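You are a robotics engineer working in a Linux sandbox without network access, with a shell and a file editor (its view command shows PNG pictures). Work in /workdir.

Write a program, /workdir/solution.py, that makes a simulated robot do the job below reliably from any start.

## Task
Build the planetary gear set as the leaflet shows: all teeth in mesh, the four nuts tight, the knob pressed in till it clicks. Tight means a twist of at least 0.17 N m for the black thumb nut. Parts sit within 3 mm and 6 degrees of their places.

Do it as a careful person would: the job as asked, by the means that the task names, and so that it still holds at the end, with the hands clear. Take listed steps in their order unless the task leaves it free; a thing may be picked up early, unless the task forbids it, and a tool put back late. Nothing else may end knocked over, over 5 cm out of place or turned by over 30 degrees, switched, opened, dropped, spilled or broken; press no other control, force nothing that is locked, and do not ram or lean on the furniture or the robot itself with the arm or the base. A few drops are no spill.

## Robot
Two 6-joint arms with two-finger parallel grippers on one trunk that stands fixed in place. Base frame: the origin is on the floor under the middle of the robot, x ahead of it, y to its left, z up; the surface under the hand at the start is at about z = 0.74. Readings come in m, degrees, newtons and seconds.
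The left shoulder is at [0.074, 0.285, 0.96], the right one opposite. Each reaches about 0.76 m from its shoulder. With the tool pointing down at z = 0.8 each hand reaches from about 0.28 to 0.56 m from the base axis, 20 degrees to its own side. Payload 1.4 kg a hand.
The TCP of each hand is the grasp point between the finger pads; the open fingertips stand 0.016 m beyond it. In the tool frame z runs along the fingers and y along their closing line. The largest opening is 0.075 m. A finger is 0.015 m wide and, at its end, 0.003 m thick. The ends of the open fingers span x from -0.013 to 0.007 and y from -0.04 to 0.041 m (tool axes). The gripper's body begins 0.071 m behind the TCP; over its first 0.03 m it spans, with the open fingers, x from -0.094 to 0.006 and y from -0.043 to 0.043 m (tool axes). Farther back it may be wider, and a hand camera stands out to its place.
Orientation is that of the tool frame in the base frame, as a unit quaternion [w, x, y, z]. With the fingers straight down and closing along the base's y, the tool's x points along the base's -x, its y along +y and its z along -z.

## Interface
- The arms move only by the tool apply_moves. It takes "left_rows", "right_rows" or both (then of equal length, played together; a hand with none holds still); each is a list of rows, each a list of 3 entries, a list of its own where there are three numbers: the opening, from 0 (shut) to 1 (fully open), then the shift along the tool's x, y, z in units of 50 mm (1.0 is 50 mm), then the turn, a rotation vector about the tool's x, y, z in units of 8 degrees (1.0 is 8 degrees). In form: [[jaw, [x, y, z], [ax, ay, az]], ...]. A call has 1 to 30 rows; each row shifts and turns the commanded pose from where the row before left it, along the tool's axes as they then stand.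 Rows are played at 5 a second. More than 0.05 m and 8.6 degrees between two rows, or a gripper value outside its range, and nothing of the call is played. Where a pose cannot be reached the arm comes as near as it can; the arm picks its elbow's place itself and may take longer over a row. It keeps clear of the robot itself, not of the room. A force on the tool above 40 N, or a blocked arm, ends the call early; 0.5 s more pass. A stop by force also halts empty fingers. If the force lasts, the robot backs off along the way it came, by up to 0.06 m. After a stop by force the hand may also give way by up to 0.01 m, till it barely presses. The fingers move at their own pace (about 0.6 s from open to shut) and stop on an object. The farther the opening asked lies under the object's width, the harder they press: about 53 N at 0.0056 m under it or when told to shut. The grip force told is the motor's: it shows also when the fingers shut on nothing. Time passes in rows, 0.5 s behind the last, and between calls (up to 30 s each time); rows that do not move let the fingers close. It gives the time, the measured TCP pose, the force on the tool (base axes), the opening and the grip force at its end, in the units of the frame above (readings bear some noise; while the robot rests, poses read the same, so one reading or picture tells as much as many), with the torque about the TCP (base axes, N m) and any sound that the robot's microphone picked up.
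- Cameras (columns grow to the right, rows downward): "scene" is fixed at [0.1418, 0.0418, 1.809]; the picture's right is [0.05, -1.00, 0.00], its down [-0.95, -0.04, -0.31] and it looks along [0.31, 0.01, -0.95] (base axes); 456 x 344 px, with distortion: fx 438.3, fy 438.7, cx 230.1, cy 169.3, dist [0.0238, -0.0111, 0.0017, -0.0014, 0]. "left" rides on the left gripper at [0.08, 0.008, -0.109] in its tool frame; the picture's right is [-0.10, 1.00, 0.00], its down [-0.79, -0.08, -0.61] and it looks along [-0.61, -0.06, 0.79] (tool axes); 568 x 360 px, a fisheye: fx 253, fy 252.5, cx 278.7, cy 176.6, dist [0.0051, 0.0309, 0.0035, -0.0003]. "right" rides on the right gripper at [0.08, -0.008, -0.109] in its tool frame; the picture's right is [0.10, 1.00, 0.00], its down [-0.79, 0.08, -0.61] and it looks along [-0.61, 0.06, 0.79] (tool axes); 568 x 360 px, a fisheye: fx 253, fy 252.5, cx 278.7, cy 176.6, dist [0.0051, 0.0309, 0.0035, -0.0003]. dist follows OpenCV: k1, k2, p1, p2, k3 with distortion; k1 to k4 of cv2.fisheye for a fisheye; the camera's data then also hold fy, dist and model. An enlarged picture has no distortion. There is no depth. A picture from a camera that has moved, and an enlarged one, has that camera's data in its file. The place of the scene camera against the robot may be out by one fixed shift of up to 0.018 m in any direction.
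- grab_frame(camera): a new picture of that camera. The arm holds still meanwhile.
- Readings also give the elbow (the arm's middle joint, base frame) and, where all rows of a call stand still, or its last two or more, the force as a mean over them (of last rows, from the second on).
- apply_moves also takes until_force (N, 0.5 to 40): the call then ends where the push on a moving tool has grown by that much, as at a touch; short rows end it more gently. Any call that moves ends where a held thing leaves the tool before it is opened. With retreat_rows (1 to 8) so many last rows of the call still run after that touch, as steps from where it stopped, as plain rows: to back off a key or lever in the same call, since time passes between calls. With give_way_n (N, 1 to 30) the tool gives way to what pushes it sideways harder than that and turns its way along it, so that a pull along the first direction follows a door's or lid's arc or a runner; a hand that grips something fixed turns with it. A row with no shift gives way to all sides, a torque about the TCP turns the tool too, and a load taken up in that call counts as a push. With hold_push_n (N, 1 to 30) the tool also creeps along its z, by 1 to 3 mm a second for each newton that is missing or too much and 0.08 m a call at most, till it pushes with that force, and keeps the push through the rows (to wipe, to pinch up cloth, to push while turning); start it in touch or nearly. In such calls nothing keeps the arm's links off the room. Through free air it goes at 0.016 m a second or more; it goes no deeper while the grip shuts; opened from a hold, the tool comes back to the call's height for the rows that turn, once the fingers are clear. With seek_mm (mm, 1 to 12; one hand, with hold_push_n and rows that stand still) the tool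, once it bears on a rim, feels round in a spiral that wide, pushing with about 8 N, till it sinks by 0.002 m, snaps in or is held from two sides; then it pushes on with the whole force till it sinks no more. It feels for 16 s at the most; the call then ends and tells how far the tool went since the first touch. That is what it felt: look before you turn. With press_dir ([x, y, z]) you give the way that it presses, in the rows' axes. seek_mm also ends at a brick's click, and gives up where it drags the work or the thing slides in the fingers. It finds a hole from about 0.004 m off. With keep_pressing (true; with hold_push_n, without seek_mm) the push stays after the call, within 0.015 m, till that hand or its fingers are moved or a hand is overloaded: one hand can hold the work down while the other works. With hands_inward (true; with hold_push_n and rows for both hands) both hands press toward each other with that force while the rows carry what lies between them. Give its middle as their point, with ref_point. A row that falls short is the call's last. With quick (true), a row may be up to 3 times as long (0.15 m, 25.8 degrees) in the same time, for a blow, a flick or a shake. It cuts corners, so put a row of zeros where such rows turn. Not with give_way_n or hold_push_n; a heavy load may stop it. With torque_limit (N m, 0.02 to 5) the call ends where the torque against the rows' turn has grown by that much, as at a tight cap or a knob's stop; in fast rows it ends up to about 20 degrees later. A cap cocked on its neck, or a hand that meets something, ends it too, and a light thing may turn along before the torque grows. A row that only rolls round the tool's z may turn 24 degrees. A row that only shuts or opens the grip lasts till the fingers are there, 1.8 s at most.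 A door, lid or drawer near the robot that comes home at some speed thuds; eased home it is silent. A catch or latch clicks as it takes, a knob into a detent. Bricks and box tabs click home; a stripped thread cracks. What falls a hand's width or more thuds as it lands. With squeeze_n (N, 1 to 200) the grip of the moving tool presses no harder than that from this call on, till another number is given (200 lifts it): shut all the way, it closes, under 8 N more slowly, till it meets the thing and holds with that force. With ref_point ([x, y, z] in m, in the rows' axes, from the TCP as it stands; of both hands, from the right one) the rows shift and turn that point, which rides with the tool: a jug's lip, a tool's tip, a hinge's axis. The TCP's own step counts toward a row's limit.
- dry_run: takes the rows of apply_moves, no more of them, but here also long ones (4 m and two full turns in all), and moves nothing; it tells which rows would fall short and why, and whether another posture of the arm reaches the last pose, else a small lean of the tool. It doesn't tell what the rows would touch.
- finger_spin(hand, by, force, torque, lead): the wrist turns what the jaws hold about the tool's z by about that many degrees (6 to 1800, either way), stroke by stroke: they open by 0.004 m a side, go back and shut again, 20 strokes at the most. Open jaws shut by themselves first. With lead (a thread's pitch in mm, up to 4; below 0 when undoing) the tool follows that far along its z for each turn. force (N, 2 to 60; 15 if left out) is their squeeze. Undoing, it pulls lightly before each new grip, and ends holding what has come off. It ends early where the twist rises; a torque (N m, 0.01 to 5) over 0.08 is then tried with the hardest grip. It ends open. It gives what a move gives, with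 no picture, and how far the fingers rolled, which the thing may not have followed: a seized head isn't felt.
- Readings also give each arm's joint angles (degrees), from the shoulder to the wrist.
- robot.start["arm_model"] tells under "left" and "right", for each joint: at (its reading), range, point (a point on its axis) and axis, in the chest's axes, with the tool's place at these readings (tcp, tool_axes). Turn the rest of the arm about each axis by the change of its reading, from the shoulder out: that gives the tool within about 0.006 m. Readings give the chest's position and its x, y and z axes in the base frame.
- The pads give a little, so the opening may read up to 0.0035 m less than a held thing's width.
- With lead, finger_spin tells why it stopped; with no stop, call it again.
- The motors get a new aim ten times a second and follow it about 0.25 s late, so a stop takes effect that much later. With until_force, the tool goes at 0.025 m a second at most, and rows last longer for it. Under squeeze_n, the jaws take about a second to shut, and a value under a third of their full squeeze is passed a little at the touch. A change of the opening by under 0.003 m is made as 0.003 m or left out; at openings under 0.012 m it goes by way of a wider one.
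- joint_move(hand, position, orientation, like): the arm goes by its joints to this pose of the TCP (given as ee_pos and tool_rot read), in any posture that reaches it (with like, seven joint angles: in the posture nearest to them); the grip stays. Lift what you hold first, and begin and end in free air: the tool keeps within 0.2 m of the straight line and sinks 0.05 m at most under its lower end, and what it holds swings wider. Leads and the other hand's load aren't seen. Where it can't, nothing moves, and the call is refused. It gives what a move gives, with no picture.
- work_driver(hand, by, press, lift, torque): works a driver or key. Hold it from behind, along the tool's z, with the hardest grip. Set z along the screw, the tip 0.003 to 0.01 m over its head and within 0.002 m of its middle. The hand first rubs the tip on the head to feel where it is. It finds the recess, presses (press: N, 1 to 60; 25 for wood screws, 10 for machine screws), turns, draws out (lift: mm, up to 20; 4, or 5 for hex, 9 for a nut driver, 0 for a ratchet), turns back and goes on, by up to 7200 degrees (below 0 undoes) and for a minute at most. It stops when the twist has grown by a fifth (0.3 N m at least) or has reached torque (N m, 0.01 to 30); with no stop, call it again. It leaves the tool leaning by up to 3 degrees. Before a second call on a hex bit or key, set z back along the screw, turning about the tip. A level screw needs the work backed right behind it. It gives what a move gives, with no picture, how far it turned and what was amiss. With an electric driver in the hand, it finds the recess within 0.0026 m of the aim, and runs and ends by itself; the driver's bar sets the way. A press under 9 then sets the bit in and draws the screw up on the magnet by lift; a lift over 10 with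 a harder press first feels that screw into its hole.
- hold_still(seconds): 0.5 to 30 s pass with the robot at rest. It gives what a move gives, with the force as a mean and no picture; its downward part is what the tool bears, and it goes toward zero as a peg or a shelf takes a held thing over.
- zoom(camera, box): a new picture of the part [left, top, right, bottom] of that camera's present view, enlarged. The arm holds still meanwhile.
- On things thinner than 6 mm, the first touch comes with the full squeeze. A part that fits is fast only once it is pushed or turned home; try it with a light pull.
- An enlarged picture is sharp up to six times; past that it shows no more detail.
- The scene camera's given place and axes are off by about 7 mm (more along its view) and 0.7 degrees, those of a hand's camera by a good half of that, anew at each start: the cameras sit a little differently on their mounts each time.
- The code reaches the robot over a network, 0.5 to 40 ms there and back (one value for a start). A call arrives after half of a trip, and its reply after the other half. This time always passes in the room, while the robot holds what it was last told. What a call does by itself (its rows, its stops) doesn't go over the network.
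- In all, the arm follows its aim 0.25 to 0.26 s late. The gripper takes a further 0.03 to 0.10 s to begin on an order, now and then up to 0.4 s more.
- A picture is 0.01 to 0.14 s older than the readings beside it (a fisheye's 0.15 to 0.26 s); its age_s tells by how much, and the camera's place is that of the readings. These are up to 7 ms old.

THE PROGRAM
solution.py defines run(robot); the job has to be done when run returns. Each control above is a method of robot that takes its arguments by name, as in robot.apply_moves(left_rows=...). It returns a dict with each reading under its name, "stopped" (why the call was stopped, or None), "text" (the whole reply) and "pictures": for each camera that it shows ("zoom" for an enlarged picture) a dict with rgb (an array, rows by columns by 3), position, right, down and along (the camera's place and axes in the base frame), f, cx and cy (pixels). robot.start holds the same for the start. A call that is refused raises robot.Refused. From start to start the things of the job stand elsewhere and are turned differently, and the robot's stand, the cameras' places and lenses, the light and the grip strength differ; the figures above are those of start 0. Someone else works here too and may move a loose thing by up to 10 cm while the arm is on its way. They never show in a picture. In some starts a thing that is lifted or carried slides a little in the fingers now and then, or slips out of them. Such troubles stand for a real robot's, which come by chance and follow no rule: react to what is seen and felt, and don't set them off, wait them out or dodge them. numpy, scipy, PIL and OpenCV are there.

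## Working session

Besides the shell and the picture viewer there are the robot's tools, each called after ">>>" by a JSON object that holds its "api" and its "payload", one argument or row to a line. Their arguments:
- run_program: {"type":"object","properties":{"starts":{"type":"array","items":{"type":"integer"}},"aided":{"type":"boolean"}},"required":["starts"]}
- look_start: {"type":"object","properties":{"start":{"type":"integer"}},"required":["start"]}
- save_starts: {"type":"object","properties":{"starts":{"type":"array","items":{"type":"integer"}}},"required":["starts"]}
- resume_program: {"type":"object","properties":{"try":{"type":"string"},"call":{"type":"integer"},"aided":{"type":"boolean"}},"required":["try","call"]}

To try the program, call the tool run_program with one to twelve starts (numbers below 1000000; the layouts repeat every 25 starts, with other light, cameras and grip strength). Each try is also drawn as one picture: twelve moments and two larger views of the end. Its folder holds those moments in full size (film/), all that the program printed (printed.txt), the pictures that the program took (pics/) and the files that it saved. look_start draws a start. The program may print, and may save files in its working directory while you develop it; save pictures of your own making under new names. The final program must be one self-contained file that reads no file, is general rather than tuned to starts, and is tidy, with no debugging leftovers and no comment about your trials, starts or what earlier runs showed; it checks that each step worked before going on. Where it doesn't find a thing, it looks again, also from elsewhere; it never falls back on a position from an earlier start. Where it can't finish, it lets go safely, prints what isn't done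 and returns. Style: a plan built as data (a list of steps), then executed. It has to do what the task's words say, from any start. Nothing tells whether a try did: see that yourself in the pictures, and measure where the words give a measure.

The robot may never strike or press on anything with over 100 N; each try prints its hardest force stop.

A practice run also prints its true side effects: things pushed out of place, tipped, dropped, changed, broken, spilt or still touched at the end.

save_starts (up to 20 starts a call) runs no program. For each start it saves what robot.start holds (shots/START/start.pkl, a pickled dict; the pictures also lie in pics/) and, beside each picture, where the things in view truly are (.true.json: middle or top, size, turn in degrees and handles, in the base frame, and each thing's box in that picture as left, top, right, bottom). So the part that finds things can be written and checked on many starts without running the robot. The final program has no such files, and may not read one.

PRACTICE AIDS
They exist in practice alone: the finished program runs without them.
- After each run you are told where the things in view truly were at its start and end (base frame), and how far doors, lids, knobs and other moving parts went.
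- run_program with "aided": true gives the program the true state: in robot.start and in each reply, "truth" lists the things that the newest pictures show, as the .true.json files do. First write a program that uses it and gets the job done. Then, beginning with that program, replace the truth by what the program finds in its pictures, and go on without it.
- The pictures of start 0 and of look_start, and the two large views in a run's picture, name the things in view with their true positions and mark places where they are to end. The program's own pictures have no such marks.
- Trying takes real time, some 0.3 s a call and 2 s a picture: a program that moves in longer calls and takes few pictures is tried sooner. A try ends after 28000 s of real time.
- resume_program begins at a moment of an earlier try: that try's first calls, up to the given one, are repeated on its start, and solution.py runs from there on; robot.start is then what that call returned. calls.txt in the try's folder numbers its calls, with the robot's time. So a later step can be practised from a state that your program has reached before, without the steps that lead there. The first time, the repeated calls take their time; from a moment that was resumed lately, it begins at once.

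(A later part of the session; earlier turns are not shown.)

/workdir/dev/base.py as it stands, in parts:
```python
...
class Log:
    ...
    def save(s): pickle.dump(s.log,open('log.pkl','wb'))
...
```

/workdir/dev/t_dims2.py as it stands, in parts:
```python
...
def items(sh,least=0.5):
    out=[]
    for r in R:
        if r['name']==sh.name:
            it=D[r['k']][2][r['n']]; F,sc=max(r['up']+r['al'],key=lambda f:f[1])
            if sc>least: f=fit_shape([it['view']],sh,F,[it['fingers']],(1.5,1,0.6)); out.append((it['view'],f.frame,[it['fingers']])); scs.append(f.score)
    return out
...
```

>>> {"api": "run_program", "payload": {
  "starts": [75,76,77,78,79,80,81,82,83,84,85,86]
}}

```text
start 75: the program ran to its end; ended at 1712 s after 848 calls; force stops 0; side effects: none; picture: runs/038_start75/film.png
truly, at the start (base frame, m): gear base middle [0.513, -0.01, 0.769], turned -9.0 degrees; ring gear middle [0.421, 0.398, 0.754], turned -142.0 degrees; sun gear middle [0.508, 0.169, 0.758], turned 133.0 degrees; cross bridge middle [0.527, 0.249, 0.751], turned 91.0 degrees; brass bushing middle [0.497, -0.128, 0.759], turned 106.0 degrees; planet gear middle [0.555, -0.162, 0.758], turned -90.0 degrees; brass bushing middle [0.598, -0.144, 0.753], turned 33.0 degrees; planet gear middle [0.582, -0.223, 0.758], turned -21.0 degrees; brass bushing middle [0.524, -0.392, 0.759], turned -174.0 degrees; planet gear middle [0.586, -0.298, 0.758], turned -154.0 degrees; brass bushing middle [0.479, -0.219, 0.759], turned 120.0 degrees; planet gear middle [0.569, -0.369, 0.758], turned 11.0 degrees; black thumb nut middle [0.459, -0.157, 0.753], turned 65.0 degrees; black thumb nut middle [0.444, -0.276, 0.753], turned 93.0 degrees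; black thumb nut middle [0.497, -0.271, 0.753], turned -51.0 degrees; black thumb nut middle [0.481, -0.429, 0.75], turned 123.0 degrees
truly, at the end (base frame, m): gear base middle [0.312, -0.011, 0.769], turned -80.0 degrees; ring gear middle [0.311, -0.012, 0.762], turned 134.0 degrees; sun gear middle [0.312, -0.011, 0.766], turned 116.0 degrees; cross bridge middle [0.312, -0.011, 0.785], turned 9.0 degrees; planet gear middle [0.332, 0.018, 0.766], turned 8.0 degrees; planet gear middle [0.291, -0.04, 0.766], turned 130.0 degrees; planet gear middle [0.341, -0.032, 0.766], turned -82.0 degrees; planet gear middle [0.282, 0.009, 0.766], turned 69.0 degrees; black thumb nut middle [0.282, 0.009, 0.797], turned 126.0 degrees; black thumb nut middle [0.332, 0.018, 0.797], turned 148.0 degrees; black thumb nut middle [0.291, -0.041, 0.797], turned 1.0 degrees; black thumb nut middle [0.341, -0.032, 0.797], turned 128.0 degrees; drive knob middle [0.312, -0.011, 0.796], turned 43.0 degrees; ring gear board middle [0.487, 0.304, 0.748], turned -87.0 degrees; planet gear board middle [0.492, -0.278, 0.747], turned -88.0 degrees; orange t-shirt middle [0.511, -0.572, 0.776], its own corners (two of the hem, then the upper outer ends) [[0.516, -0.651, 0.745], [0.507, -0.579, 0.745], [0.609, -0.522, 0.745], [0.434, -0.627, 0.745]], the middle of its top edge [0.534, -0.488, 0.749], 20% lying open
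The gear set is built.

start 76: the program ran to its end; ended at 1958 s after 971 calls; force stops 0; side effects: none; picture: runs/038_start76/film.png
truly, at the start (base frame, m): gear base middle [0.525, 0.148, 0.769], turned 57.0 degrees; ring gear middle [0.503, 0.563, 0.754], turned 79.0 degrees; sun gear middle [0.456, 0.337, 0.758], turned 1.0 degrees; cross bridge middle [0.507, 0.42, 0.751], turned -9.0 degrees; brass bushing middle [0.475, -0.085, 0.759], turned -56.0 degrees; planet gear middle [0.596, -0.013, 0.757], turned -91.0 degrees; brass bushing middle [0.505, 0.019, 0.759], turned 21.0 degrees; planet gear middle [0.527, -0.085, 0.758], turned 100.0 degrees; brass bushing middle [0.523, -0.037, 0.759], turned -113.0 degrees; planet gear middle [0.533, -0.226, 0.758], turned 22.0 degrees; brass bushing middle [0.547, -0.278, 0.753], turned 10.0 degrees; planet gear middle [0.441, -0.21, 0.758], turned -137.0 degrees; black thumb nut middle [0.597, -0.23, 0.75], turned 156.0 degrees; black thumb nut middle [0.449, -0.05, 0.753], turned 93.0 degrees; black thumb nut middle [0.418, -0.279, 0.75], turned -159.0 degrees; black thumb nut middle [0.459, -0.144, 0.753], turned 96.0 degrees
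truly, at the end (base frame, m): gear base middle [0.296, 0.031, 0.769], turned 23.0 degrees; ring gear middle [0.296, 0.031, 0.762], turned -58.0 degrees; sun gear middle [0.296, 0.032, 0.766], turned -34.0 degrees; cross bridge middle [0.295, 0.031, 0.785], turned -158.0 degrees; planet gear middle [0.329, 0.018, 0.766], turned -54.0 degrees; planet gear middle [0.262, 0.045, 0.766], turned -145.0 degrees; planet gear middle [0.282, -0.002, 0.766], turned 6.0 degrees; planet gear middle [0.309, 0.064, 0.766], turned -86.0 degrees; black thumb nut middle [0.329, 0.018, 0.797], turned -177.0 degrees; black thumb nut middle [0.309, 0.065, 0.797], turned 125.0 degrees; black thumb nut middle [0.263, 0.045, 0.797], turned -155.0 degrees; black thumb nut middle [0.282, -0.002, 0.797], turned 143.0 degrees; drive knob middle [0.296, 0.032, 0.796], turned -96.0 degrees; orange t-shirt middle [0.511, -0.422, 0.776], its own corners (two of the hem, then the upper outer ends) [[0.515, -0.501, 0.745], [0.507, -0.429, 0.745], [0.609, -0.373, 0.745], [0.434, -0.477, 0.745]], the middle of its top edge [0.533, -0.338, 0.749], 21% lying open; ring gear board middle [0.495, 0.421, 0.748], turned -89.0 degrees; laundry bin middle [0.52, -0.425, 0.782], turned 0.0 degrees
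The gear set is built.

start 77: the program ran to its end; ended at 1755 s after 860 calls; force stops 0; side effects: none; picture: runs/038_start77/film.png
truly, at the start (base frame, m): gear base middle [0.484, 0.109, 0.769], turned -88.0 degrees; ring gear middle [0.481, 0.494, 0.754], turned -33.0 degrees; sun gear middle [0.439, 0.279, 0.758], turned 105.0 degrees; cross bridge middle [0.575, 0.303, 0.751], turned -154.0 degrees; brass bushing middle [0.431, -0.111, 0.759], turned 156.0 degrees; planet gear middle [0.532, -0.021, 0.758], turned -1.0 degrees; brass bushing middle [0.492, -0.305, 0.759], turned -74.0 degrees; planet gear middle [0.512, -0.1, 0.758], turned -78.0 degrees; brass bushing middle [0.428, -0.158, 0.759], turned -79.0 degrees; planet gear middle [0.555, -0.206, 0.758], turned -68.0 degrees; brass bushing middle [0.491, -0.278, 0.759], turned -90.0 degrees; planet gear middle [0.545, -0.311, 0.758], turned 118.0 degrees; black thumb nut middle [0.565, -0.07, 0.753], turned -143.0 degrees; black thumb nut middle [0.434, -0.041, 0.753], turned -70.0 degrees; black thumb nut middle [0.442, -0.231, 0.753], turned -145.0 degrees; black thumb nut middle [0.451, -0.284, 0.753], turned 86.0 degrees
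truly, at the end (base frame, m): gear base middle [0.29, -0.003, 0.769], turned -45.0 degrees; ring gear middle [0.29, -0.002, 0.762], turned -111.0 degrees; sun gear middle [0.29, -0.003, 0.766], turned 34.0 degrees; cross bridge middle [0.29, -0.002, 0.785], turned 135.0 degrees; planet gear middle [0.29, 0.033, 0.766], turned -167.0 degrees; planet gear middle [0.327, -0.002, 0.766], turned -108.0 degrees; planet gear middle [0.291, -0.039, 0.766], turned -109.0 degrees; planet gear middle [0.254, -0.003, 0.766], turned 101.0 degrees; black thumb nut middle [0.29, -0.039, 0.797], turned -120.0 degrees; black thumb nut middle [0.326, -0.003, 0.797], turned -47.0 degrees; black thumb nut middle [0.29, 0.033, 0.797], turned -91.0 degrees; black thumb nut middle [0.254, -0.002, 0.797], turned 156.0 degrees; drive knob middle [0.29, -0.003, 0.796], turned 95.0 degrees; ring gear board middle [0.501, 0.374, 0.748], turned -91.0 degrees; orange t-shirt middle [0.511, -0.472, 0.776], its own corners (two of the hem, then the upper outer ends) [[0.515, -0.551, 0.745], [0.507, -0.479, 0.745], [0.609, -0.423, 0.745], [0.434, -0.527, 0.745]], the middle of its top edge [0.533, -0.388, 0.749], 21% lying open; laundry bin middle [0.52, -0.475, 0.782], turned 0.0 degrees
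The gear set is built.

start 78: the program ran to its end; ended at 2496 s after 1080 calls; force stops 0; side effects: none; picture: runs/038_start78/film.png
truly, at the start (base frame, m): gear base middle [0.485, 0.043, 0.769], turned -86.0 degrees; ring gear middle [0.509, 0.467, 0.754], turned 128.0 degrees; sun gear middle [0.439, 0.21, 0.758], turned -88.0 degrees; cross bridge middle [0.56, 0.263, 0.751], turned 162.0 degrees; brass bushing middle [0.517, -0.356, 0.759], turned 3.0 degrees; planet gear middle [0.566, -0.073, 0.758], turned -179.0 degrees; brass bushing middle [0.609, -0.292, 0.746], turned 89.0 degrees; planet gear middle [0.538, -0.18, 0.758], turned -12.0 degrees; brass bushing middle [0.521, -0.308, 0.759], turned -91.0 degrees; planet gear middle [0.426, -0.18, 0.758], turned 47.0 degrees; brass bushing middle [0.461, -0.291, 0.759], turned -153.0 degrees; planet gear middle [0.577, -0.349, 0.758], turned -39.0 degrees; black thumb nut middle [0.432, -0.079, 0.753], turned -44.0 degrees; black thumb nut middle [0.477, -0.346, 0.753], turned 64.0 degrees; black thumb nut middle [0.482, -0.197, 0.753], turned 83.0 degrees; black thumb nut middle [0.433, -0.328, 0.753], turned -90.0 degrees
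truly, at the end (base frame, m): gear base middle [0.3, 0.007, 0.769], turned -44.0 degrees; ring gear middle [0.3, 0.008, 0.762], turned 70.0 degrees; sun gear middle [0.3, 0.008, 0.766], turned -147.0 degrees; cross bridge middle [0.3, 0.008, 0.785], turned 45.0 degrees; planet gear middle [0.264, 0.007, 0.766], turned 74.0 degrees; planet gear middle [0.299, 0.044, 0.766], turned 133.0 degrees; planet gear middle [0.336, 0.008, 0.766], turned 73.0 degrees; brass bushing middle [0.336, 0.008, 0.767], turned -152.0 degrees; planet gear middle [0.3, -0.028, 0.766], turned -16.0 degrees; black thumb nut middle [0.3, 0.043, 0.797], turned -12.0 degrees; black thumb nut middle [0.264, 0.007, 0.797], turned 143.0 degrees; black thumb nut middle [0.3, -0.029, 0.797], turned 136.0 degrees; black thumb nut middle [0.336, 0.008, 0.797], turned -34.0 degrees; drive knob middle [0.3, 0.008, 0.796], turned 32.0 degrees; orange t-shirt middle [0.511, -0.522, 0.776], its own corners (two of the hem, then the upper outer ends) [[0.515, -0.601, 0.745], [0.507, -0.529, 0.745], [0.609, -0.473, 0.745], [0.434, -0.577, 0.745]], the middle of its top edge [0.533, -0.438, 0.749], 21% lying open; ring gear board middle [0.487, 0.319, 0.748], turned -88.0 degrees
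Trying again, as the planet is not in its place.
Trying again, as the planet is not in its place.
Trying again, as the planet is not in its place.
Trying again, as the planet is not in its place.
Trying again, as the planet is not in its place.
Trying again, as the planet is not in its place.
The gear set is built.

start 79: the program ran to its end; ended at 1913 s after 944 calls; force stops 0; side effects: none; picture: runs/038_start79/film.png
truly, at the start (base frame, m): gear base middle [0.54, 0.092, 0.769], turned -84.0 degrees; ring gear middle [0.47, 0.506, 0.754], turned -116.0 degrees; sun gear middle [0.404, 0.278, 0.758], turned -93.0 degrees; cross bridge middle [0.493, 0.34, 0.751], turned 134.0 degrees; brass bushing middle [0.392, -0.321, 0.753], turned 104.0 degrees; planet gear middle [0.538, -0.038, 0.758], turned 42.0 degrees; brass bushing middle [0.498, -0.111, 0.759], turned 6.0 degrees; planet gear middle [0.564, -0.143, 0.758], turned -8.0 degrees; brass bushing middle [0.526, -0.188, 0.759], turned -122.0 degrees; planet gear middle [0.584, -0.207, 0.758], turned 122.0 degrees; brass bushing middle [0.459, -0.032, 0.759], turned -45.0 degrees; planet gear middle [0.516, -0.278, 0.758], turned -44.0 degrees; black thumb nut middle [0.459, -0.081, 0.753], turned 43.0 degrees; black thumb nut middle [0.433, -0.134, 0.753], turned -90.0 degrees; black thumb nut middle [0.449, -0.329, 0.748], turned -53.0 degrees; black thumb nut middle [0.447, -0.25, 0.753], turned 115.0 degrees
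truly, at the end (base frame, m): gear base middle [0.301, -0.007, 0.769], turned -62.0 degrees; ring gear middle [0.301, -0.007, 0.762], turned 169.0 degrees; sun gear middle [0.301, -0.007, 0.766], turned 176.0 degrees; cross bridge middle [0.3, -0.007, 0.785], turned 117.0 degrees; planet gear middle [0.266, 0.004, 0.766], turned 75.0 degrees; planet gear middle [0.29, -0.041, 0.766], turned 74.0 degrees; planet gear middle [0.335, -0.017, 0.766], turned -16.0 degrees; planet gear middle [0.311, 0.028, 0.766], turned 15.0 degrees; black thumb nut middle [0.29, -0.041, 0.797], turned 75.0 degrees; black thumb nut middle [0.312, 0.028, 0.797], turned -51.0 degrees; black thumb nut middle [0.335, -0.017, 0.797], turned -90.0 degrees; black thumb nut middle [0.266, 0.004, 0.797], turned 170.0 degrees; drive knob middle [0.301, -0.007, 0.796], turned -5.0 degrees; ring gear board middle [0.48, 0.358, 0.748], turned -85.0 degrees; orange t-shirt middle [0.511, -0.473, 0.776], its own corners (two of the hem, then the upper outer ends) [[0.516, -0.553, 0.745], [0.508, -0.481, 0.745], [0.61, -0.424, 0.745], [0.435, -0.529, 0.745]], the middle of its top edge [0.534, -0.389, 0.749], 20% lying open; laundry bin middle [0.521, -0.477, 0.782], turned 0.0 degrees
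Trying again, as the planet sits badly in the fingers.
The gear set is built.

start 80: the program ran to its end; ended at 2010 s after 945 calls; force stops 0; side effects: none; picture: runs/038_start80/film.png
truly, at the start (base frame, m): gear base middle [0.5, 0.0, 0.769], turned -90.0 degrees; ring gear middle [0.52, 0.386, 0.754], turned -69.0 degrees; sun gear middle [0.449, 0.131, 0.758], turned -129.0 degrees; cross bridge middle [0.535, 0.2, 0.751], turned -92.0 degrees; brass bushing middle [0.481, -0.221, 0.759], turned 21.0 degrees; planet gear middle [0.582, -0.126, 0.758], turned -138.0 degrees; brass bushing middle [0.428, -0.136, 0.759], turned -77.0 degrees; planet gear middle [0.578, -0.19, 0.758], turned 175.0 degrees; brass bushing middle [0.516, -0.098, 0.746], turned 178.0 degrees; planet gear middle [0.555, -0.306, 0.758], turned -68.0 degrees; brass bushing middle [0.489, -0.256, 0.759], turned 35.0 degrees; planet gear middle [0.547, -0.405, 0.758], turned 55.0 degrees; black thumb nut middle [0.441, -0.231, 0.753], turned 111.0 degrees; black thumb nut middle [0.487, -0.439, 0.751], turned -166.0 degrees; black thumb nut middle [0.443, -0.332, 0.753], turned -5.0 degrees; black thumb nut middle [0.405, -0.429, 0.748], turned -171.0 degrees
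truly, at the end (base frame, m): gear base middle [0.29, -0.006, 0.769], turned -114.0 degrees; ring gear middle [0.29, -0.006, 0.762], turned 167.0 degrees; sun gear middle [0.29, -0.006, 0.766], turned -179.0 degrees; cross bridge middle [0.29, -0.006, 0.785], turned 156.0 degrees; planet gear middle [0.257, -0.019, 0.766], turned -126.0 degrees; planet gear middle [0.303, -0.039, 0.766], turned -155.0 degrees; brass bushing middle [0.303, -0.04, 0.767], turned -142.0 degrees; planet gear middle [0.324, 0.006, 0.766], turned -5.0 degrees; planet gear middle [0.278, 0.028, 0.766], turned 24.0 degrees; black thumb nut middle [0.303, -0.04, 0.797], turned 153.0 degrees; black thumb nut middle [0.257, -0.019, 0.797], turned 152.0 degrees; black thumb nut middle [0.324, 0.006, 0.797], turned 31.0 degrees; black thumb nut middle [0.278, 0.027, 0.797], turned -179.0 degrees; drive knob middle [0.29, -0.006, 0.796], turned -132.0 degrees; ring gear board middle [0.494, 0.277, 0.748], turned -93.0 degrees; planet gear board middle [0.495, -0.265, 0.747], turned -90.0 degrees
Trying again, as the nut is not where it was.
Trying again, as the nut was not gripped.
The gear set is built.

start 81: the program ran to its end; ended at 1957 s after 926 calls; force stops 0; side effects: none; picture: runs/038_start81/film.png
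truly, at the start (base frame, m): gear base middle [0.528, 0.113, 0.769], turned -87.0 degrees; ring gear middle [0.463, 0.461, 0.754], turned 55.0 degrees; sun gear middle [0.41, 0.225, 0.758], turned 93.0 degrees; cross bridge middle [0.537, 0.295, 0.751], turned -90.0 degrees; brass bushing middle [0.434, -0.25, 0.759], turned -75.0 degrees; planet gear middle [0.563, -0.023, 0.758], turned 96.0 degrees; brass bushing middle [0.489, -0.244, 0.759], turned 75.0 degrees; planet gear middle [0.421, -0.294, 0.758], turned -176.0 degrees; brass bushing middle [0.534, -0.309, 0.759], turned -95.0 degrees; planet gear middle [0.555, -0.206, 0.758], turned -68.0 degrees; brass bushing middle [0.476, -0.329, 0.753], turned 150.0 degrees; planet gear middle [0.587, -0.311, 0.758], turned -113.0 degrees; black thumb nut middle [0.433, -0.062, 0.753], turned -90.0 degrees; black thumb nut middle [0.437, -0.156, 0.753], turned 70.0 degrees; black thumb nut middle [0.44, -0.011, 0.75], turned 4.0 degrees; black thumb nut middle [0.495, -0.119, 0.753], turned 52.0 degrees
truly, at the end (base frame, m): gear base middle [0.307, -0.001, 0.769], turned -41.0 degrees; ring gear middle [0.307, -0.001, 0.762], turned -19.0 degrees; sun gear middle [0.307, -0.001, 0.766], turned -16.0 degrees; cross bridge middle [0.307, -0.001, 0.785], turned -132.0 degrees; planet gear middle [0.305, 0.034, 0.766], turned -172.0 degrees; planet gear middle [0.343, 0.001, 0.766], turned -141.0 degrees; planet gear middle [0.31, -0.037, 0.766], turned 99.0 degrees; planet gear middle [0.271, -0.004, 0.766], turned 158.0 degrees; black thumb nut middle [0.343, 0.001, 0.797], turned -63.0 degrees; black thumb nut middle [0.309, -0.037, 0.797], turned 116.0 degrees; black thumb nut middle [0.305, 0.035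, 0.797], turned 61.0 degrees; black thumb nut middle [0.271, -0.003, 0.797], turned 96.0 degrees; drive knob middle [0.307, -0.001, 0.796], turned 103.0 degrees; orange t-shirt middle [0.511, -0.472, 0.776], its own corners (two of the hem, then the upper outer ends) [[0.516, -0.551, 0.745], [0.507, -0.479, 0.745], [0.609, -0.422, 0.745], [0.434, -0.527, 0.745]], the middle of its top edge [0.534, -0.388, 0.749], 21% lying open; laundry bin middle [0.52, -0.475, 0.782], turned 0.0 degrees; ring gear board middle [0.493, 0.375, 0.748], turned -91.0 degrees
Trying again, as the hand did not get to the planet.
Trying again, as the nut is not where it was.
The gear set is built.

start 82: the program ran to its end; ended at 1924 s after 904 calls; force stops 0; side effects: none; picture: runs/038_start82/film.png
truly, at the start (base frame, m): gear base middle [0.543, 0.103, 0.769], turned -84.0 degrees; ring gear middle [0.501, 0.522, 0.753], turned 114.0 degrees; sun gear middle [0.404, 0.23, 0.758], turned 123.0 degrees; cross bridge middle [0.558, 0.305, 0.751], turned -86.0 degrees; brass bushing middle [0.516, -0.091, 0.759], turned 35.0 degrees; planet gear middle [0.563, -0.038, 0.758], turned -179.0 degrees; brass bushing middle [0.491, -0.013, 0.753], turned -146.0 degrees; planet gear middle [0.559, -0.146, 0.758], turned -82.0 degrees; brass bushing middle [0.478, -0.324, 0.759], turned 111.0 degrees; planet gear middle [0.555, -0.218, 0.758], turned -71.0 degrees; brass bushing middle [0.488, -0.287, 0.759], turned -93.0 degrees; planet gear middle [0.568, -0.318, 0.758], turned -104.0 degrees; black thumb nut middle [0.443, -0.099, 0.753], turned -31.0 degrees; black thumb nut middle [0.437, -0.14, 0.753], turned -93.0 degrees; black thumb nut middle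 [0.436, -0.047, 0.753], turned 129.0 degrees; black thumb nut middle [0.43, -0.252, 0.753], turned -94.0 degrees
truly, at the end (base frame, m): gear base middle [0.305, 0.0, 0.769], turned -46.0 degrees; ring gear middle [0.305, 0.0, 0.762], turned 8.0 degrees; sun gear middle [0.305, 0.0, 0.766], turned 124.0 degrees; cross bridge middle [0.305, 0.0, 0.785], turned -137.0 degrees; planet gear middle [0.306, 0.036, 0.766], turned 9.0 degrees; planet gear middle [0.341, -0.001, 0.766], turned 11.0 degrees; planet gear middle [0.305, -0.036, 0.766], turned -49.0 degrees; planet gear middle [0.269, 0.0, 0.766], turned -110.0 degrees; black thumb nut middle [0.341, -0.001, 0.797], turned 12.0 degrees; black thumb nut middle [0.305, -0.036, 0.797], turned -41.0 degrees; black thumb nut middle [0.269, 0.0, 0.797], turned 177.0 degrees; black thumb nut middle [0.306, 0.036, 0.797], turned -18.0 degrees; drive knob middle [0.305, 0.0, 0.796], turned 84.0 degrees; orange t-shirt middle [0.511, -0.472, 0.776], its own corners (two of the hem, then the upper outer ends) [[0.516, -0.551, 0.745], [0.507, -0.479, 0.745], [0.609, -0.422, 0.745], [0.434, -0.527, 0.745]], the middle of its top edge [0.534, -0.388, 0.749], 21% lying open; laundry bin middle [0.52, -0.475, 0.782], turned 0.0 degrees; ring gear board middle [0.494, 0.362, 0.748], turned -88.0 degrees
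Trying again, as the planet is not in its place.
Trying again, as the nut is not where it was.
The gear set is built.

start 83: the program ran to its end; ended at 2010 s after 988 calls; force stops 0; side effects: none; picture: runs/038_start83/film.png
truly, at the start (base frame, m): gear base middle [0.54, 0.116, 0.769], turned -89.0 degrees; ring gear middle [0.426, 0.434, 0.754], turned -61.0 degrees; sun gear middle [0.415, 0.267, 0.758], turned -40.0 degrees; cross bridge middle [0.548, 0.296, 0.751], turned -88.0 degrees; brass bushing middle [0.438, -0.316, 0.759], turned 42.0 degrees; planet gear middle [0.572, -0.015, 0.757], turned -162.0 degrees; brass bushing middle [0.508, -0.053, 0.759], turned -72.0 degrees; planet gear middle [0.555, -0.134, 0.758], turned -79.0 degrees; brass bushing middle [0.473, -0.132, 0.759], turned -114.0 degrees; planet gear middle [0.519, -0.204, 0.758], turned 146.0 degrees; brass bushing middle [0.481, -0.1, 0.759], turned -58.0 degrees; planet gear middle [0.53, -0.281, 0.758], turned 42.0 degrees; black thumb nut middle [0.542, -0.08, 0.753], turned 91.0 degrees; black thumb nut middle [0.424, -0.013, 0.75], turned -153.0 degrees; black thumb nut middle [0.422, -0.21, 0.753], turned 33.0 degrees; black thumb nut middle [0.583, -0.198, 0.753], turned 127.0 degrees
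truly, at the end (base frame, m): gear base middle [0.314, -0.002, 0.769], turned -49.0 degrees; ring gear middle [0.314, -0.001, 0.762], turned -147.0 degrees; sun gear middle [0.314, -0.001, 0.766], turned -59.0 degrees; cross bridge middle [0.314, -0.002, 0.785], turned 130.0 degrees; planet gear middle [0.311, -0.037, 0.766], turned -86.0 degrees; brass bushing middle [0.35, -0.004, 0.767], turned -100.0 degrees; planet gear middle [0.279, 0.001, 0.766], turned -145.0 degrees; planet gear middle [0.35, -0.005, 0.766], turned 94.0 degrees; brass bushing middle [0.311, -0.037, 0.767], turned -1.0 degrees; planet gear middle [0.317, 0.034, 0.766], turned 93.0 degrees; black thumb nut middle [0.312, -0.038, 0.797], turned -140.0 degrees; black thumb nut middle [0.317, 0.034, 0.797], turned -113.0 degrees; black thumb nut middle [0.278, 0.001, 0.797], turned 82.0 degrees; black thumb nut middle [0.35, -0.004, 0.797], turned -77.0 degrees; drive knob middle [0.314, -0.001, 0.796], turned -81.0 degrees; ring gear board middle [0.499, 0.377, 0.748], turned -90.0 degrees
Trying again, as the planet is not where it was.
Trying again, as the bridge has left the fingers.
Trying again, as the bridge could not be lined up.
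Trying again, as the hand did not get to the knob.
The gear set is built.

start 84: the program ran to its end; ended at 1796 s after 881 calls; force stops 0; side effects: none; picture: runs/038_start84/film.png
truly, at the start (base frame, m): gear base middle [0.495, 0.123, 0.769], turned -90.0 degrees; ring gear middle [0.571, 0.453, 0.754], turned -7.0 degrees; sun gear middle [0.446, 0.245, 0.758], turned 99.0 degrees; cross bridge middle [0.545, 0.304, 0.751], turned -86.0 degrees; brass bushing middle [0.499, -0.173, 0.759], turned 128.0 degrees; planet gear middle [0.561, -0.014, 0.757], turned 46.0 degrees; brass bushing middle [0.486, -0.105, 0.759], turned 126.0 degrees; planet gear middle [0.568, -0.081, 0.758], turned 86.0 degrees; brass bushing middle [0.408, -0.329, 0.753], turned 90.0 degrees; planet gear middle [0.555, -0.206, 0.758], turned -68.0 degrees; brass bushing middle [0.482, -0.308, 0.759], turned 14.0 degrees; planet gear middle [0.555, -0.278, 0.758], turned -57.0 degrees; black thumb nut middle [0.485, -0.035, 0.753], turned 98.0 degrees; black thumb nut middle [0.446, -0.105, 0.753], turned 95.0 degrees; black thumb nut middle [0.452, -0.225, 0.753], turned 104.0 degrees; black thumb nut middle [0.433, -0.278, 0.753], turned -90.0 degrees
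truly, at the end (base frame, m): gear base middle [0.314, 0.012, 0.769], turned -34.0 degrees; ring gear middle [0.315, 0.012, 0.762], turned -99.0 degrees; sun gear middle [0.314, 0.012, 0.766], turned 103.0 degrees; cross bridge middle [0.314, 0.012, 0.785], turned 146.0 degrees; planet gear middle [0.28, 0.005, 0.766], turned -64.0 degrees; planet gear middle [0.35, 0.019, 0.766], turned 84.0 degrees; planet gear middle [0.322, -0.024, 0.766], turned 55.0 degrees; planet gear middle [0.308, 0.047, 0.766], turned 54.0 degrees; black thumb nut middle [0.35, 0.019, 0.797], turned 177.0 degrees; black thumb nut middle [0.279, 0.005, 0.797], turned 132.0 degrees; black thumb nut middle [0.321, -0.023, 0.797], turned 161.0 degrees; black thumb nut middle [0.307, 0.047, 0.797], turned -25.0 degrees; drive knob middle [0.314, 0.012, 0.796], turned 59.0 degrees; orange t-shirt middle [0.511, -0.476, 0.776], its own corners (two of the hem, then the upper outer ends) [[0.517, -0.555, 0.745], [0.507, -0.483, 0.745], [0.608, -0.425, 0.745], [0.435, -0.532, 0.745]], the middle of its top edge [0.532, -0.392, 0.749], 20% lying open; ring gear board middle [0.498, 0.377, 0.748], turned -87.0 degrees; laundry bin middle [0.52, -0.479, 0.782], turned 1.0 degrees
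Trying again, as the planet is not where it was.
The gear set is built.

start 85: the program ran to its end; ended at 2263 s after 1017 calls; force stops 0; side effects: none; picture: runs/038_start85/film.png
truly, at the start (base frame, m): gear base middle [0.585, 0.05, 0.769], turned -90.0 degrees; ring gear middle [0.542, 0.428, 0.754], turned 11.0 degrees; sun gear middle [0.499, 0.201, 0.758], turned 73.0 degrees; cross bridge middle [0.595, 0.253, 0.751], turned -100.0 degrees; brass bushing middle [0.57, -0.128, 0.759], turned 26.0 degrees; planet gear middle [0.602, -0.066, 0.757], turned 148.0 degrees; brass bushing middle [0.512, -0.244, 0.759], turned 145.0 degrees; planet gear middle [0.624, -0.201, 0.758], turned -94.0 degrees; brass bushing middle [0.481, -0.232, 0.759], turned -73.0 degrees; planet gear middle [0.493, -0.137, 0.758], turned -139.0 degrees; brass bushing middle [0.532, -0.087, 0.759], turned 87.0 degrees; planet gear middle [0.645, -0.373, 0.756], turned 82.0 degrees; black thumb nut middle [0.473, -0.298, 0.753], turned -118.0 degrees; black thumb nut middle [0.488, -0.05, 0.751], turned 171.0 degrees; black thumb nut middle [0.538, -0.292, 0.753], turned 81.0 degrees; black thumb nut middle [0.511, -0.377, 0.75], turned 117.0 degrees
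truly, at the end (base frame, m): gear base middle [0.308, -0.004, 0.769], turned -179.0 degrees; ring gear middle [0.308, -0.003, 0.762], turned -111.0 degrees; sun gear middle [0.308, -0.004, 0.766], turned 36.0 degrees; cross bridge middle [0.308, -0.003, 0.785], turned -180.0 degrees; planet gear middle [0.333, 0.022, 0.766], turned -139.0 degrees; planet gear middle [0.282, 0.022, 0.766], turned -81.0 degrees; planet gear middle [0.333, -0.029, 0.766], turned -169.0 degrees; planet gear middle [0.283, -0.029, 0.766], turned 39.0 degrees; black thumb nut middle [0.333, 0.022, 0.797], turned -69.0 degrees; black thumb nut middle [0.334, -0.029, 0.797], turned 93.0 degrees; black thumb nut middle [0.282, 0.021, 0.797], turned 165.0 degrees; black thumb nut middle [0.283, -0.029, 0.797], turned 77.0 degrees; drive knob middle [0.308, -0.004, 0.796], turned -97.0 degrees; orange t-shirt middle [0.561, -0.525, 0.776], its own corners (two of the hem, then the upper outer ends) [[0.564, -0.604, 0.745], [0.557, -0.532, 0.745], [0.659, -0.477, 0.745], [0.483, -0.579, 0.745]], the middle of its top edge [0.584, -0.441, 0.749], 20% lying open; ring gear board middle [0.567, 0.334, 0.748], turned -100.0 degrees; laundry bin middle [0.57, -0.528, 0.782], turned -1.0 degrees
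The gear set is built.

start 86: the program ran to its end; ended at 1755 s after 872 calls; force stops 0; side effects: none; picture: runs/038_start86/film.png
truly, at the start (base frame, m): gear base middle [0.506, 0.098, 0.769], turned -90.0 degrees; ring gear middle [0.547, 0.517, 0.753], turned -150.0 degrees; sun gear middle [0.447, 0.211, 0.756], turned 92.0 degrees; cross bridge middle [0.537, 0.295, 0.751], turned -90.0 degrees; brass bushing middle [0.499, -0.045, 0.759], turned 148.0 degrees; planet gear middle [0.565, -0.049, 0.758], turned 70.0 degrees; brass bushing middle [0.397, -0.015, 0.753], turned 10.0 degrees; planet gear middle [0.485, -0.105, 0.758], turned 167.0 degrees; brass bushing middle [0.484, -0.305, 0.759], turned 150.0 degrees; planet gear middle [0.586, -0.212, 0.757], turned -99.0 degrees; brass bushing middle [0.455, -0.175, 0.759], turned -172.0 degrees; planet gear middle [0.583, -0.291, 0.758], turned -58.0 degrees; black thumb nut middle [0.476, -0.255, 0.753], turned 171.0 degrees; black thumb nut middle [0.429, -0.113, 0.753], turned -114.0 degrees; black thumb nut middle [0.444, -0.324, 0.753], turned -135.0 degrees; black thumb nut middle [0.427, -0.283, 0.753], turned -88.0 degrees
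truly, at the end (base frame, m): gear base middle [0.307, 0.005, 0.769], turned -110.0 degrees; ring gear middle [0.307, 0.005, 0.762], turned -122.0 degrees; sun gear middle [0.307, 0.005, 0.766], turned 103.0 degrees; cross bridge middle [0.307, 0.005, 0.785], turned -111.0 degrees; planet gear middle [0.293, 0.038, 0.766], turned 20.0 degrees; planet gear middle [0.34, 0.02, 0.766], turned 169.0 degrees; planet gear middle [0.322, -0.028, 0.766], turned -99.0 degrees; planet gear middle [0.274, -0.009, 0.766], turned -100.0 degrees; black thumb nut middle [0.322, -0.028, 0.797], turned -129.0 degrees; black thumb nut middle [0.292, 0.038, 0.797], turned -116.0 degrees; black thumb nut middle [0.274, -0.01, 0.797], turned -91.0 degrees; black thumb nut middle [0.34, 0.02, 0.797], turned -74.0 degrees; drive knob middle [0.307, 0.005, 0.796], turned 135.0 degrees; orange t-shirt middle [0.511, -0.475, 0.776], its own corners (two of the hem, then the upper outer ends) [[0.516, -0.554, 0.745], [0.507, -0.482, 0.745], [0.609, -0.425, 0.745], [0.434, -0.531, 0.745]], the middle of its top edge [0.533, -0.391, 0.749], 20% lying open; laundry bin middle [0.52, -0.478, 0.782], turned 0.0 degrees; ring gear board middle [0.495, 0.37, 0.748], turned -90.0 degrees
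The gear set is built.
```

```bash
cd /workdir; cmp solution.py tmp/final_v1.py && echo same; ls runs/038_start78 runs/038_start78/film; ls runs/038_start78/pics | wc -l; ls runs/038_start78/pics | tail -4; tail -22 runs/038_start78/calls.txt | cut -c1-220; cat runs/038_start78/printed.txt
```

```text
same
runs/038_start78:
calls.txt
film
film.png
pics
printed.txt
solution.py

runs/038_start78/film:
00_0s.png
01_54s.png
02_115s.png
03_225s.png
04_366s.png
05_569s.png
06_829s.png
07_1024s.png
08_1265s.png
09_1652s.png
10_2034s.png
11_2496s.png
448
976_zoom.json
976_zoom.png
979_zoom.json
979_zoom.png
1059 2451.5 s zoom
1060 2451.8 s zoom
1061 2453.4 s joint_move
1062 2458.0 s apply_moves
1063 2458.0 s zoom
1064 2462.8 s apply_moves
1065 2467.5 s apply_moves
1066 2472.3 s apply_moves
1067 2474.2 s apply_moves
1068 2476.4 s apply_moves
1069 2478.5 s apply_moves
1070 2480.6 s apply_moves
1071 2482.8 s apply_moves
1072 2484.9 s apply_moves
1073 2485.6 s apply_moves
1074 2486.6 s apply_moves
1075 2488.3 s apply_moves
1076 2489.8 s apply_moves
1077 2489.9 s zoom
1078 2490.2 s zoom
1079 2491.8 s joint_move
1080 2495.9 s apply_moves
Trying again, as the planet is not in its place.
Trying again, as the planet is not in its place.
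Trying again, as the planet is not in its place.
Trying again, as the planet is not in its place.
Trying again, as the planet is not in its place.
Trying again, as the planet is not in its place.
The gear set is built.
```

View /workdir/runs/038_start78/film.png

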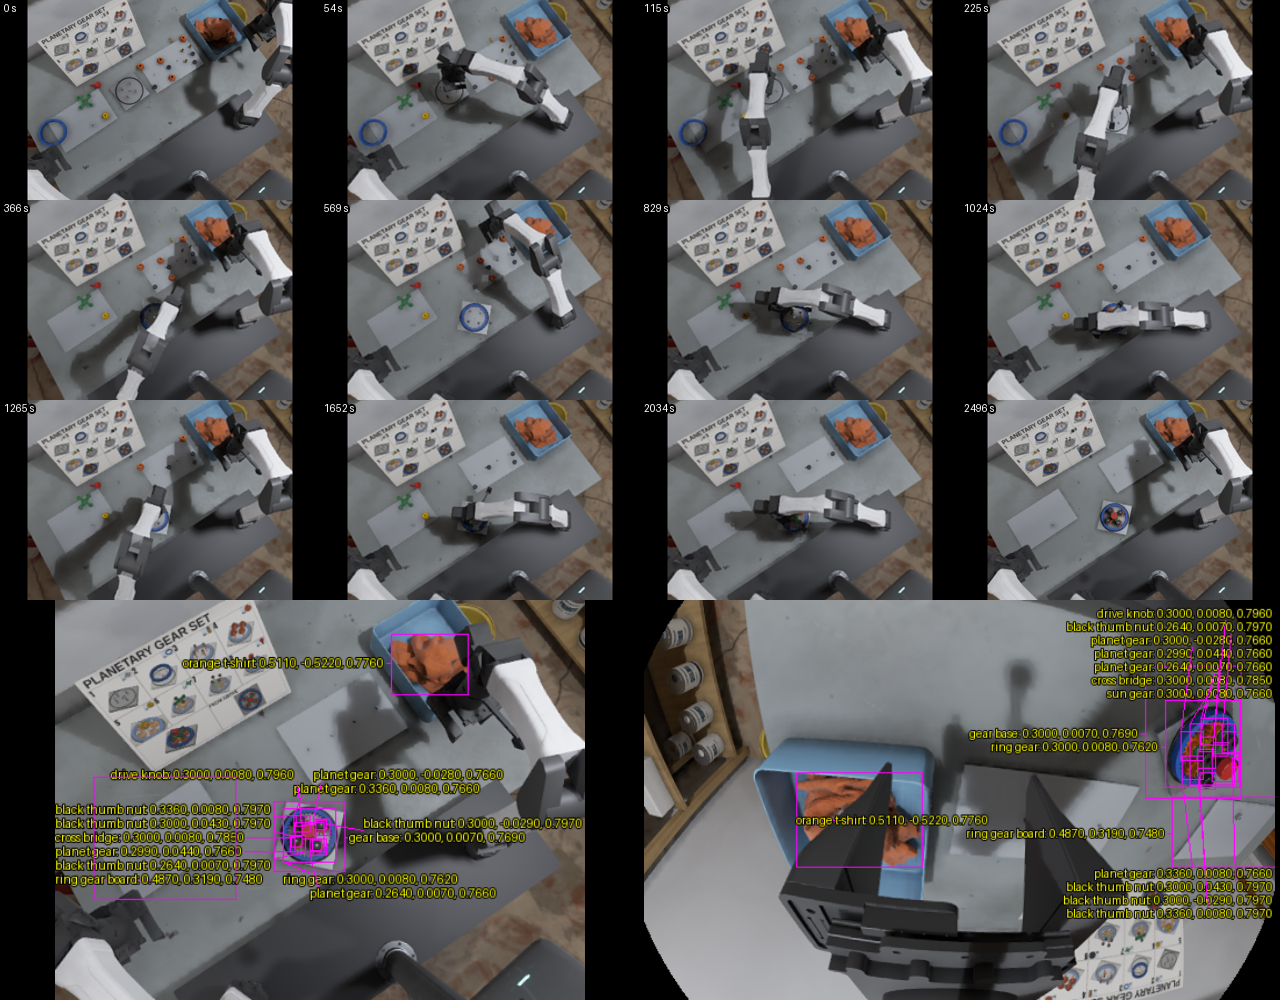

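```bash
cd /workdir && python - <<'E'
import glob,re,numpy as np
from PIL import Image,ImageDraw
W=Image.new('RGB',(4*380,3*380))
for k,s in enumerate(range(75,87)):
    fs=sorted(glob.glob(f'runs/038_start{s}/pics/*_zoom.png'),key=lambda f:int(re.search(r'(\d+)_zoom',f).group(1)))
    im=Image.open(fs[-2]).convert('RGB').resize((380,380)); a=np.array(im,float); a=np.clip(a/np.percentile(a,99)*255,0,255); im=Image.fromarray((255*(a/255)**0.75).astype('uint8'))
    ImageDraw.Draw(im).text((5,5),str(s),fill=(255,255,0)); W.paste(im,(k%4*380,k//4*380))
W.save('tmp/end038.png')
# true end turns: base xy, ring, sun, planets (x,y,turn)
D={75:((312,-11),134,116,[(332,18,8),(291,-40,130),(341,-32,-82),(282,9,69)]),
76:((296,31),-58,-34,[(329,18,-54),(262,45,-145),(282,-2,6),(309,64,-86)]),
77:((290,-3),-111,34,[(290,33,-167),(327,-2,-108),(291,-39,-109),(254,-3,101)]),
78:((300,7),70,-147,[(264,7,74),(299,44,133),(336,8,73),(300,-28,-16)]),
79:((301,-7),169,176,[(266,4,75),(290,-41,74),(335,-17,-16),(311,28,15)]),
80:((290,-6),167,-179,[(257,-19,-126),(303,-39,-155),(324,6,-5),(278,28,24)]),
81:((307,-1),-19,-16,[(305,34,-172),(343,1,-141),(310,-37,99),(271,-4,158)]),
82:((305,0),8,124,[(306,36,9),(341,-1,11),(305,-36,-49),(269,0,-110)]),
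83:((314,-2),-147,-59,[(311,-37,-86),(279,1,-145),(350,-5,94),(317,34,93)]),
84:((314,12),-99,103,[(280,5,-64),(350,19,84),(322,-24,55),(308,47,54)]),
85:((308,-4),-111,36,[(333,22,-139),(282,22,-81),(333,-29,-169),(283,-29,39)]),
86:((307,5),-122,103,[(293,38,20),(340,20,169),(322,-28,-99),(274,-9,-100)])}
w=lambda a,p:(a+p/2)%p-p/2
for s,(b,r,su,P) in D.items():
    c=np.mean([p[:2] for p in P],0); h=[np.degrees(np.arctan2(p[1]-c[1],p[0]-c[0])) for p in P]
    h0=np.degrees(np.angle(np.exp(4j*np.radians(h)).sum())/4); h=[h0+90*round((x-h0)/90) for x in h]
    print(s,'planet-ring phase',[round(w(p[2]-x-3*(r-x),30)) for p,x in zip(P,h)],'planet-sun phase',[round((p[2]+su-2*x)%30) for p,x in zip(P,h)],'radius',[round(float(np.hypot(p[0]-b[0],p[1]-b[1])),1) for p in P])
E
```

```text
75 planet-ring phase [-14, -12, -14, -13] planet-sun phase [14, 16, 14, 15] radius [35.2, 35.8, 35.8, 36.1]
76 planet-ring phase [-14, 15, -14, 14] planet-sun phase [16, 15, 16, 14] radius [35.5, 36.8, 35.8, 35.5]
77 planet-ring phase [-12, -13, -14, -14] planet-sun phase [15, 14, 13, 13] radius [36.0, 37.0, 36.0, 36.0]
78 planet-ring phase [-14, 15, 15, -14] planet-sun phase [15, 14, 14, 15] radius [36.0, 37.0, 36.0, 35.0]
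79 planet-ring phase [14, 13, 13, 14] planet-sun phase [15, 14, 14, 15] radius [36.7, 35.7, 35.4, 36.4]
80 planet-ring phase [14, 15, 15, 14] planet-sun phase [14, 15, 15, 14] radius [35.5, 35.5, 36.1, 36.1]
81 planet-ring phase [13, 14, 14, 13] planet-sun phase [14, 15, 15, 14] radius [35.1, 36.1, 36.1, 36.1]
82 planet-ring phase [13, -15, -15, 14] planet-sun phase [15, 17, 17, 16] radius [36.0, 36.0, 36.0, 36.0]
83 planet-ring phase [-15, -14, -15, 14] planet-sun phase [15, 16, 15, 14] radius [35.1, 35.1, 36.1, 36.1]
84 planet-ring phase [-15, 13, 14, 13] planet-sun phase [17, 15, 16, 15] radius [34.7, 36.7, 36.9, 35.5]
85 planet-ring phase [15, 13, 15, 13] planet-sun phase [16, 14, 16, 14] radius [36.1, 36.8, 35.4, 35.4]
86 planet-ring phase [13, 12, 14, 13] planet-sun phase [16, 15, 17, 16] radius [35.8, 36.2, 36.2, 35.8]
```

View /workdir/tmp/end038.png

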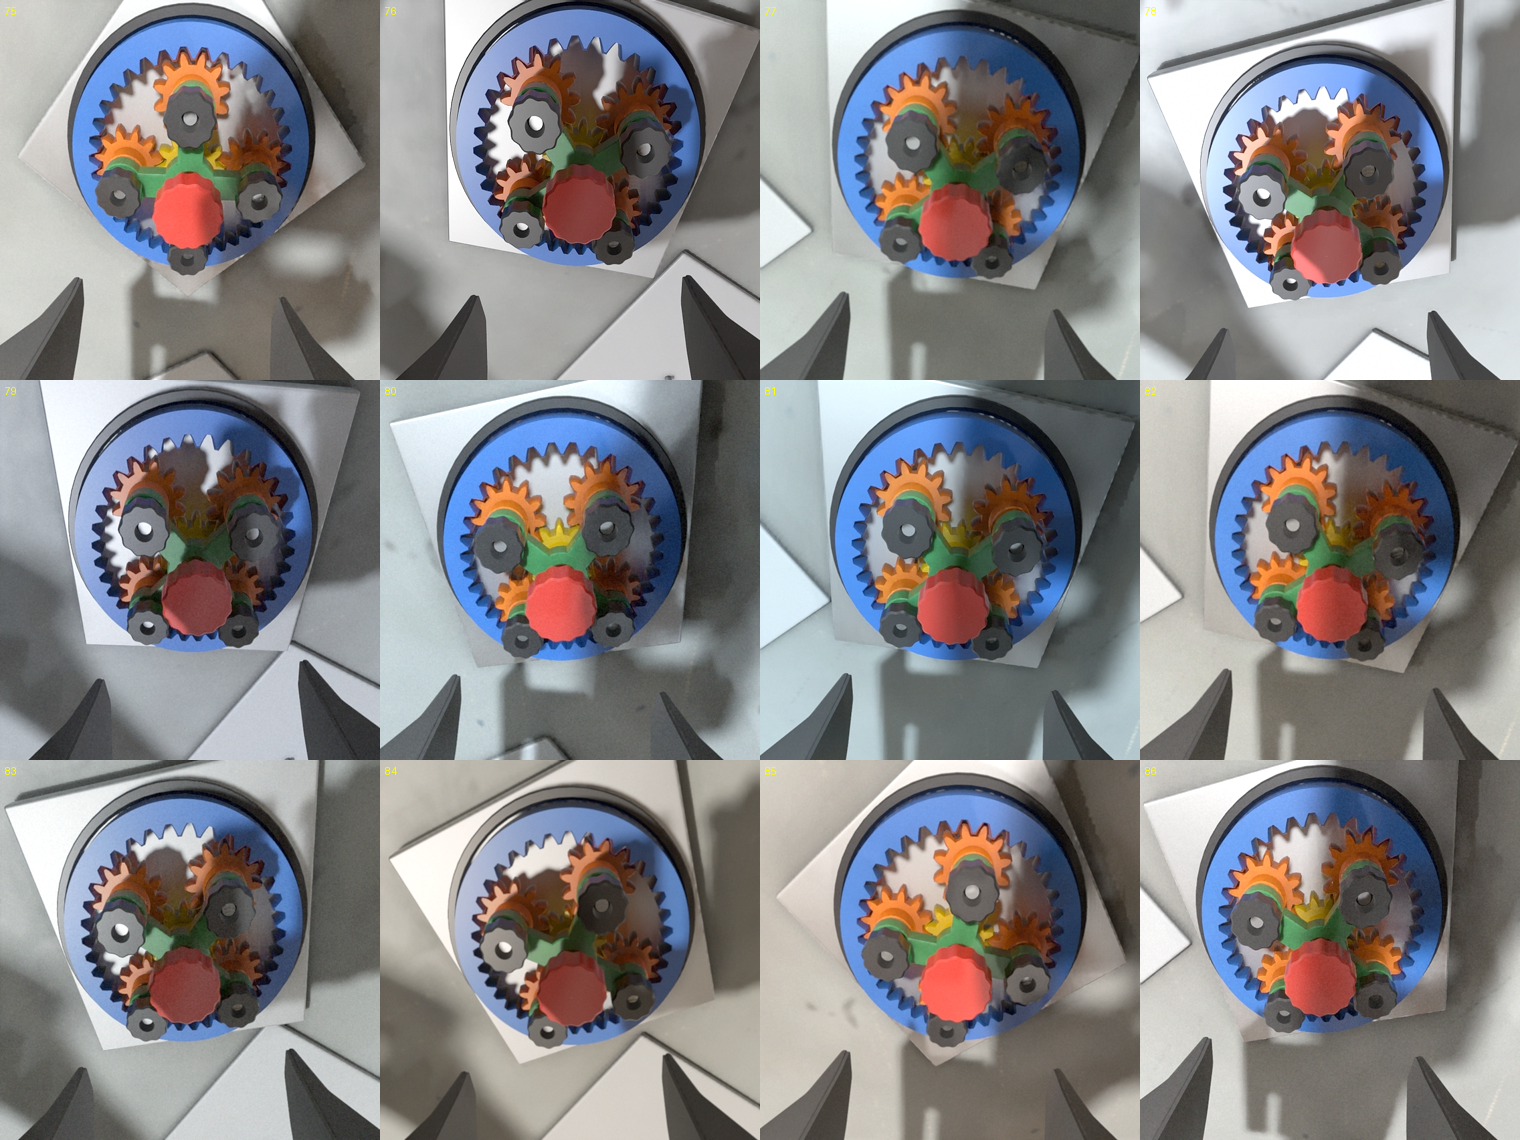

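```bash
cd /workdir && python - <<'E'
import glob,re,numpy as np,json
from PIL import Image,ImageDraw
T={int(l.split()[0]):float(l.split()[1]) for l in open('runs/038_start78/calls.txt') if l.split()[0].isdigit()}
fs=sorted(glob.glob('runs/038_start78/pics/*_zoom.png'),key=lambda f:int(re.search(r'(\d+)_zoom',f).group(1)))
n=lambda f:int(re.search(r'(\d+)_zoom',f).group(1))
sel=[f for f in fs if 640<T.get(n(f),0)<1420]
print(len(fs),len(sel),n(sel[0]),n(sel[-1]))
S=150; C=10
W=Image.new('RGB',(C*S,(len(sel)+C-1)//C*S))
for k,f in enumerate(sel):
    im=Image.open(f).convert('RGB').resize((S,S)); a=np.array(im,float); a=np.clip(a/np.percentile(a,99),0,1); im=Image.fromarray((255*a**0.75).astype('uint8'))
    ImageDraw.Draw(im).text((3,3),f'{n(f)} {T[n(f)]:.0f}s',fill=(255,255,0)); W.paste(im,(k%C*S,k//C*S))
W.save('tmp/m.png'); print(W.size)
E
```

```text
198 40 298 553
(1500, 600)
```

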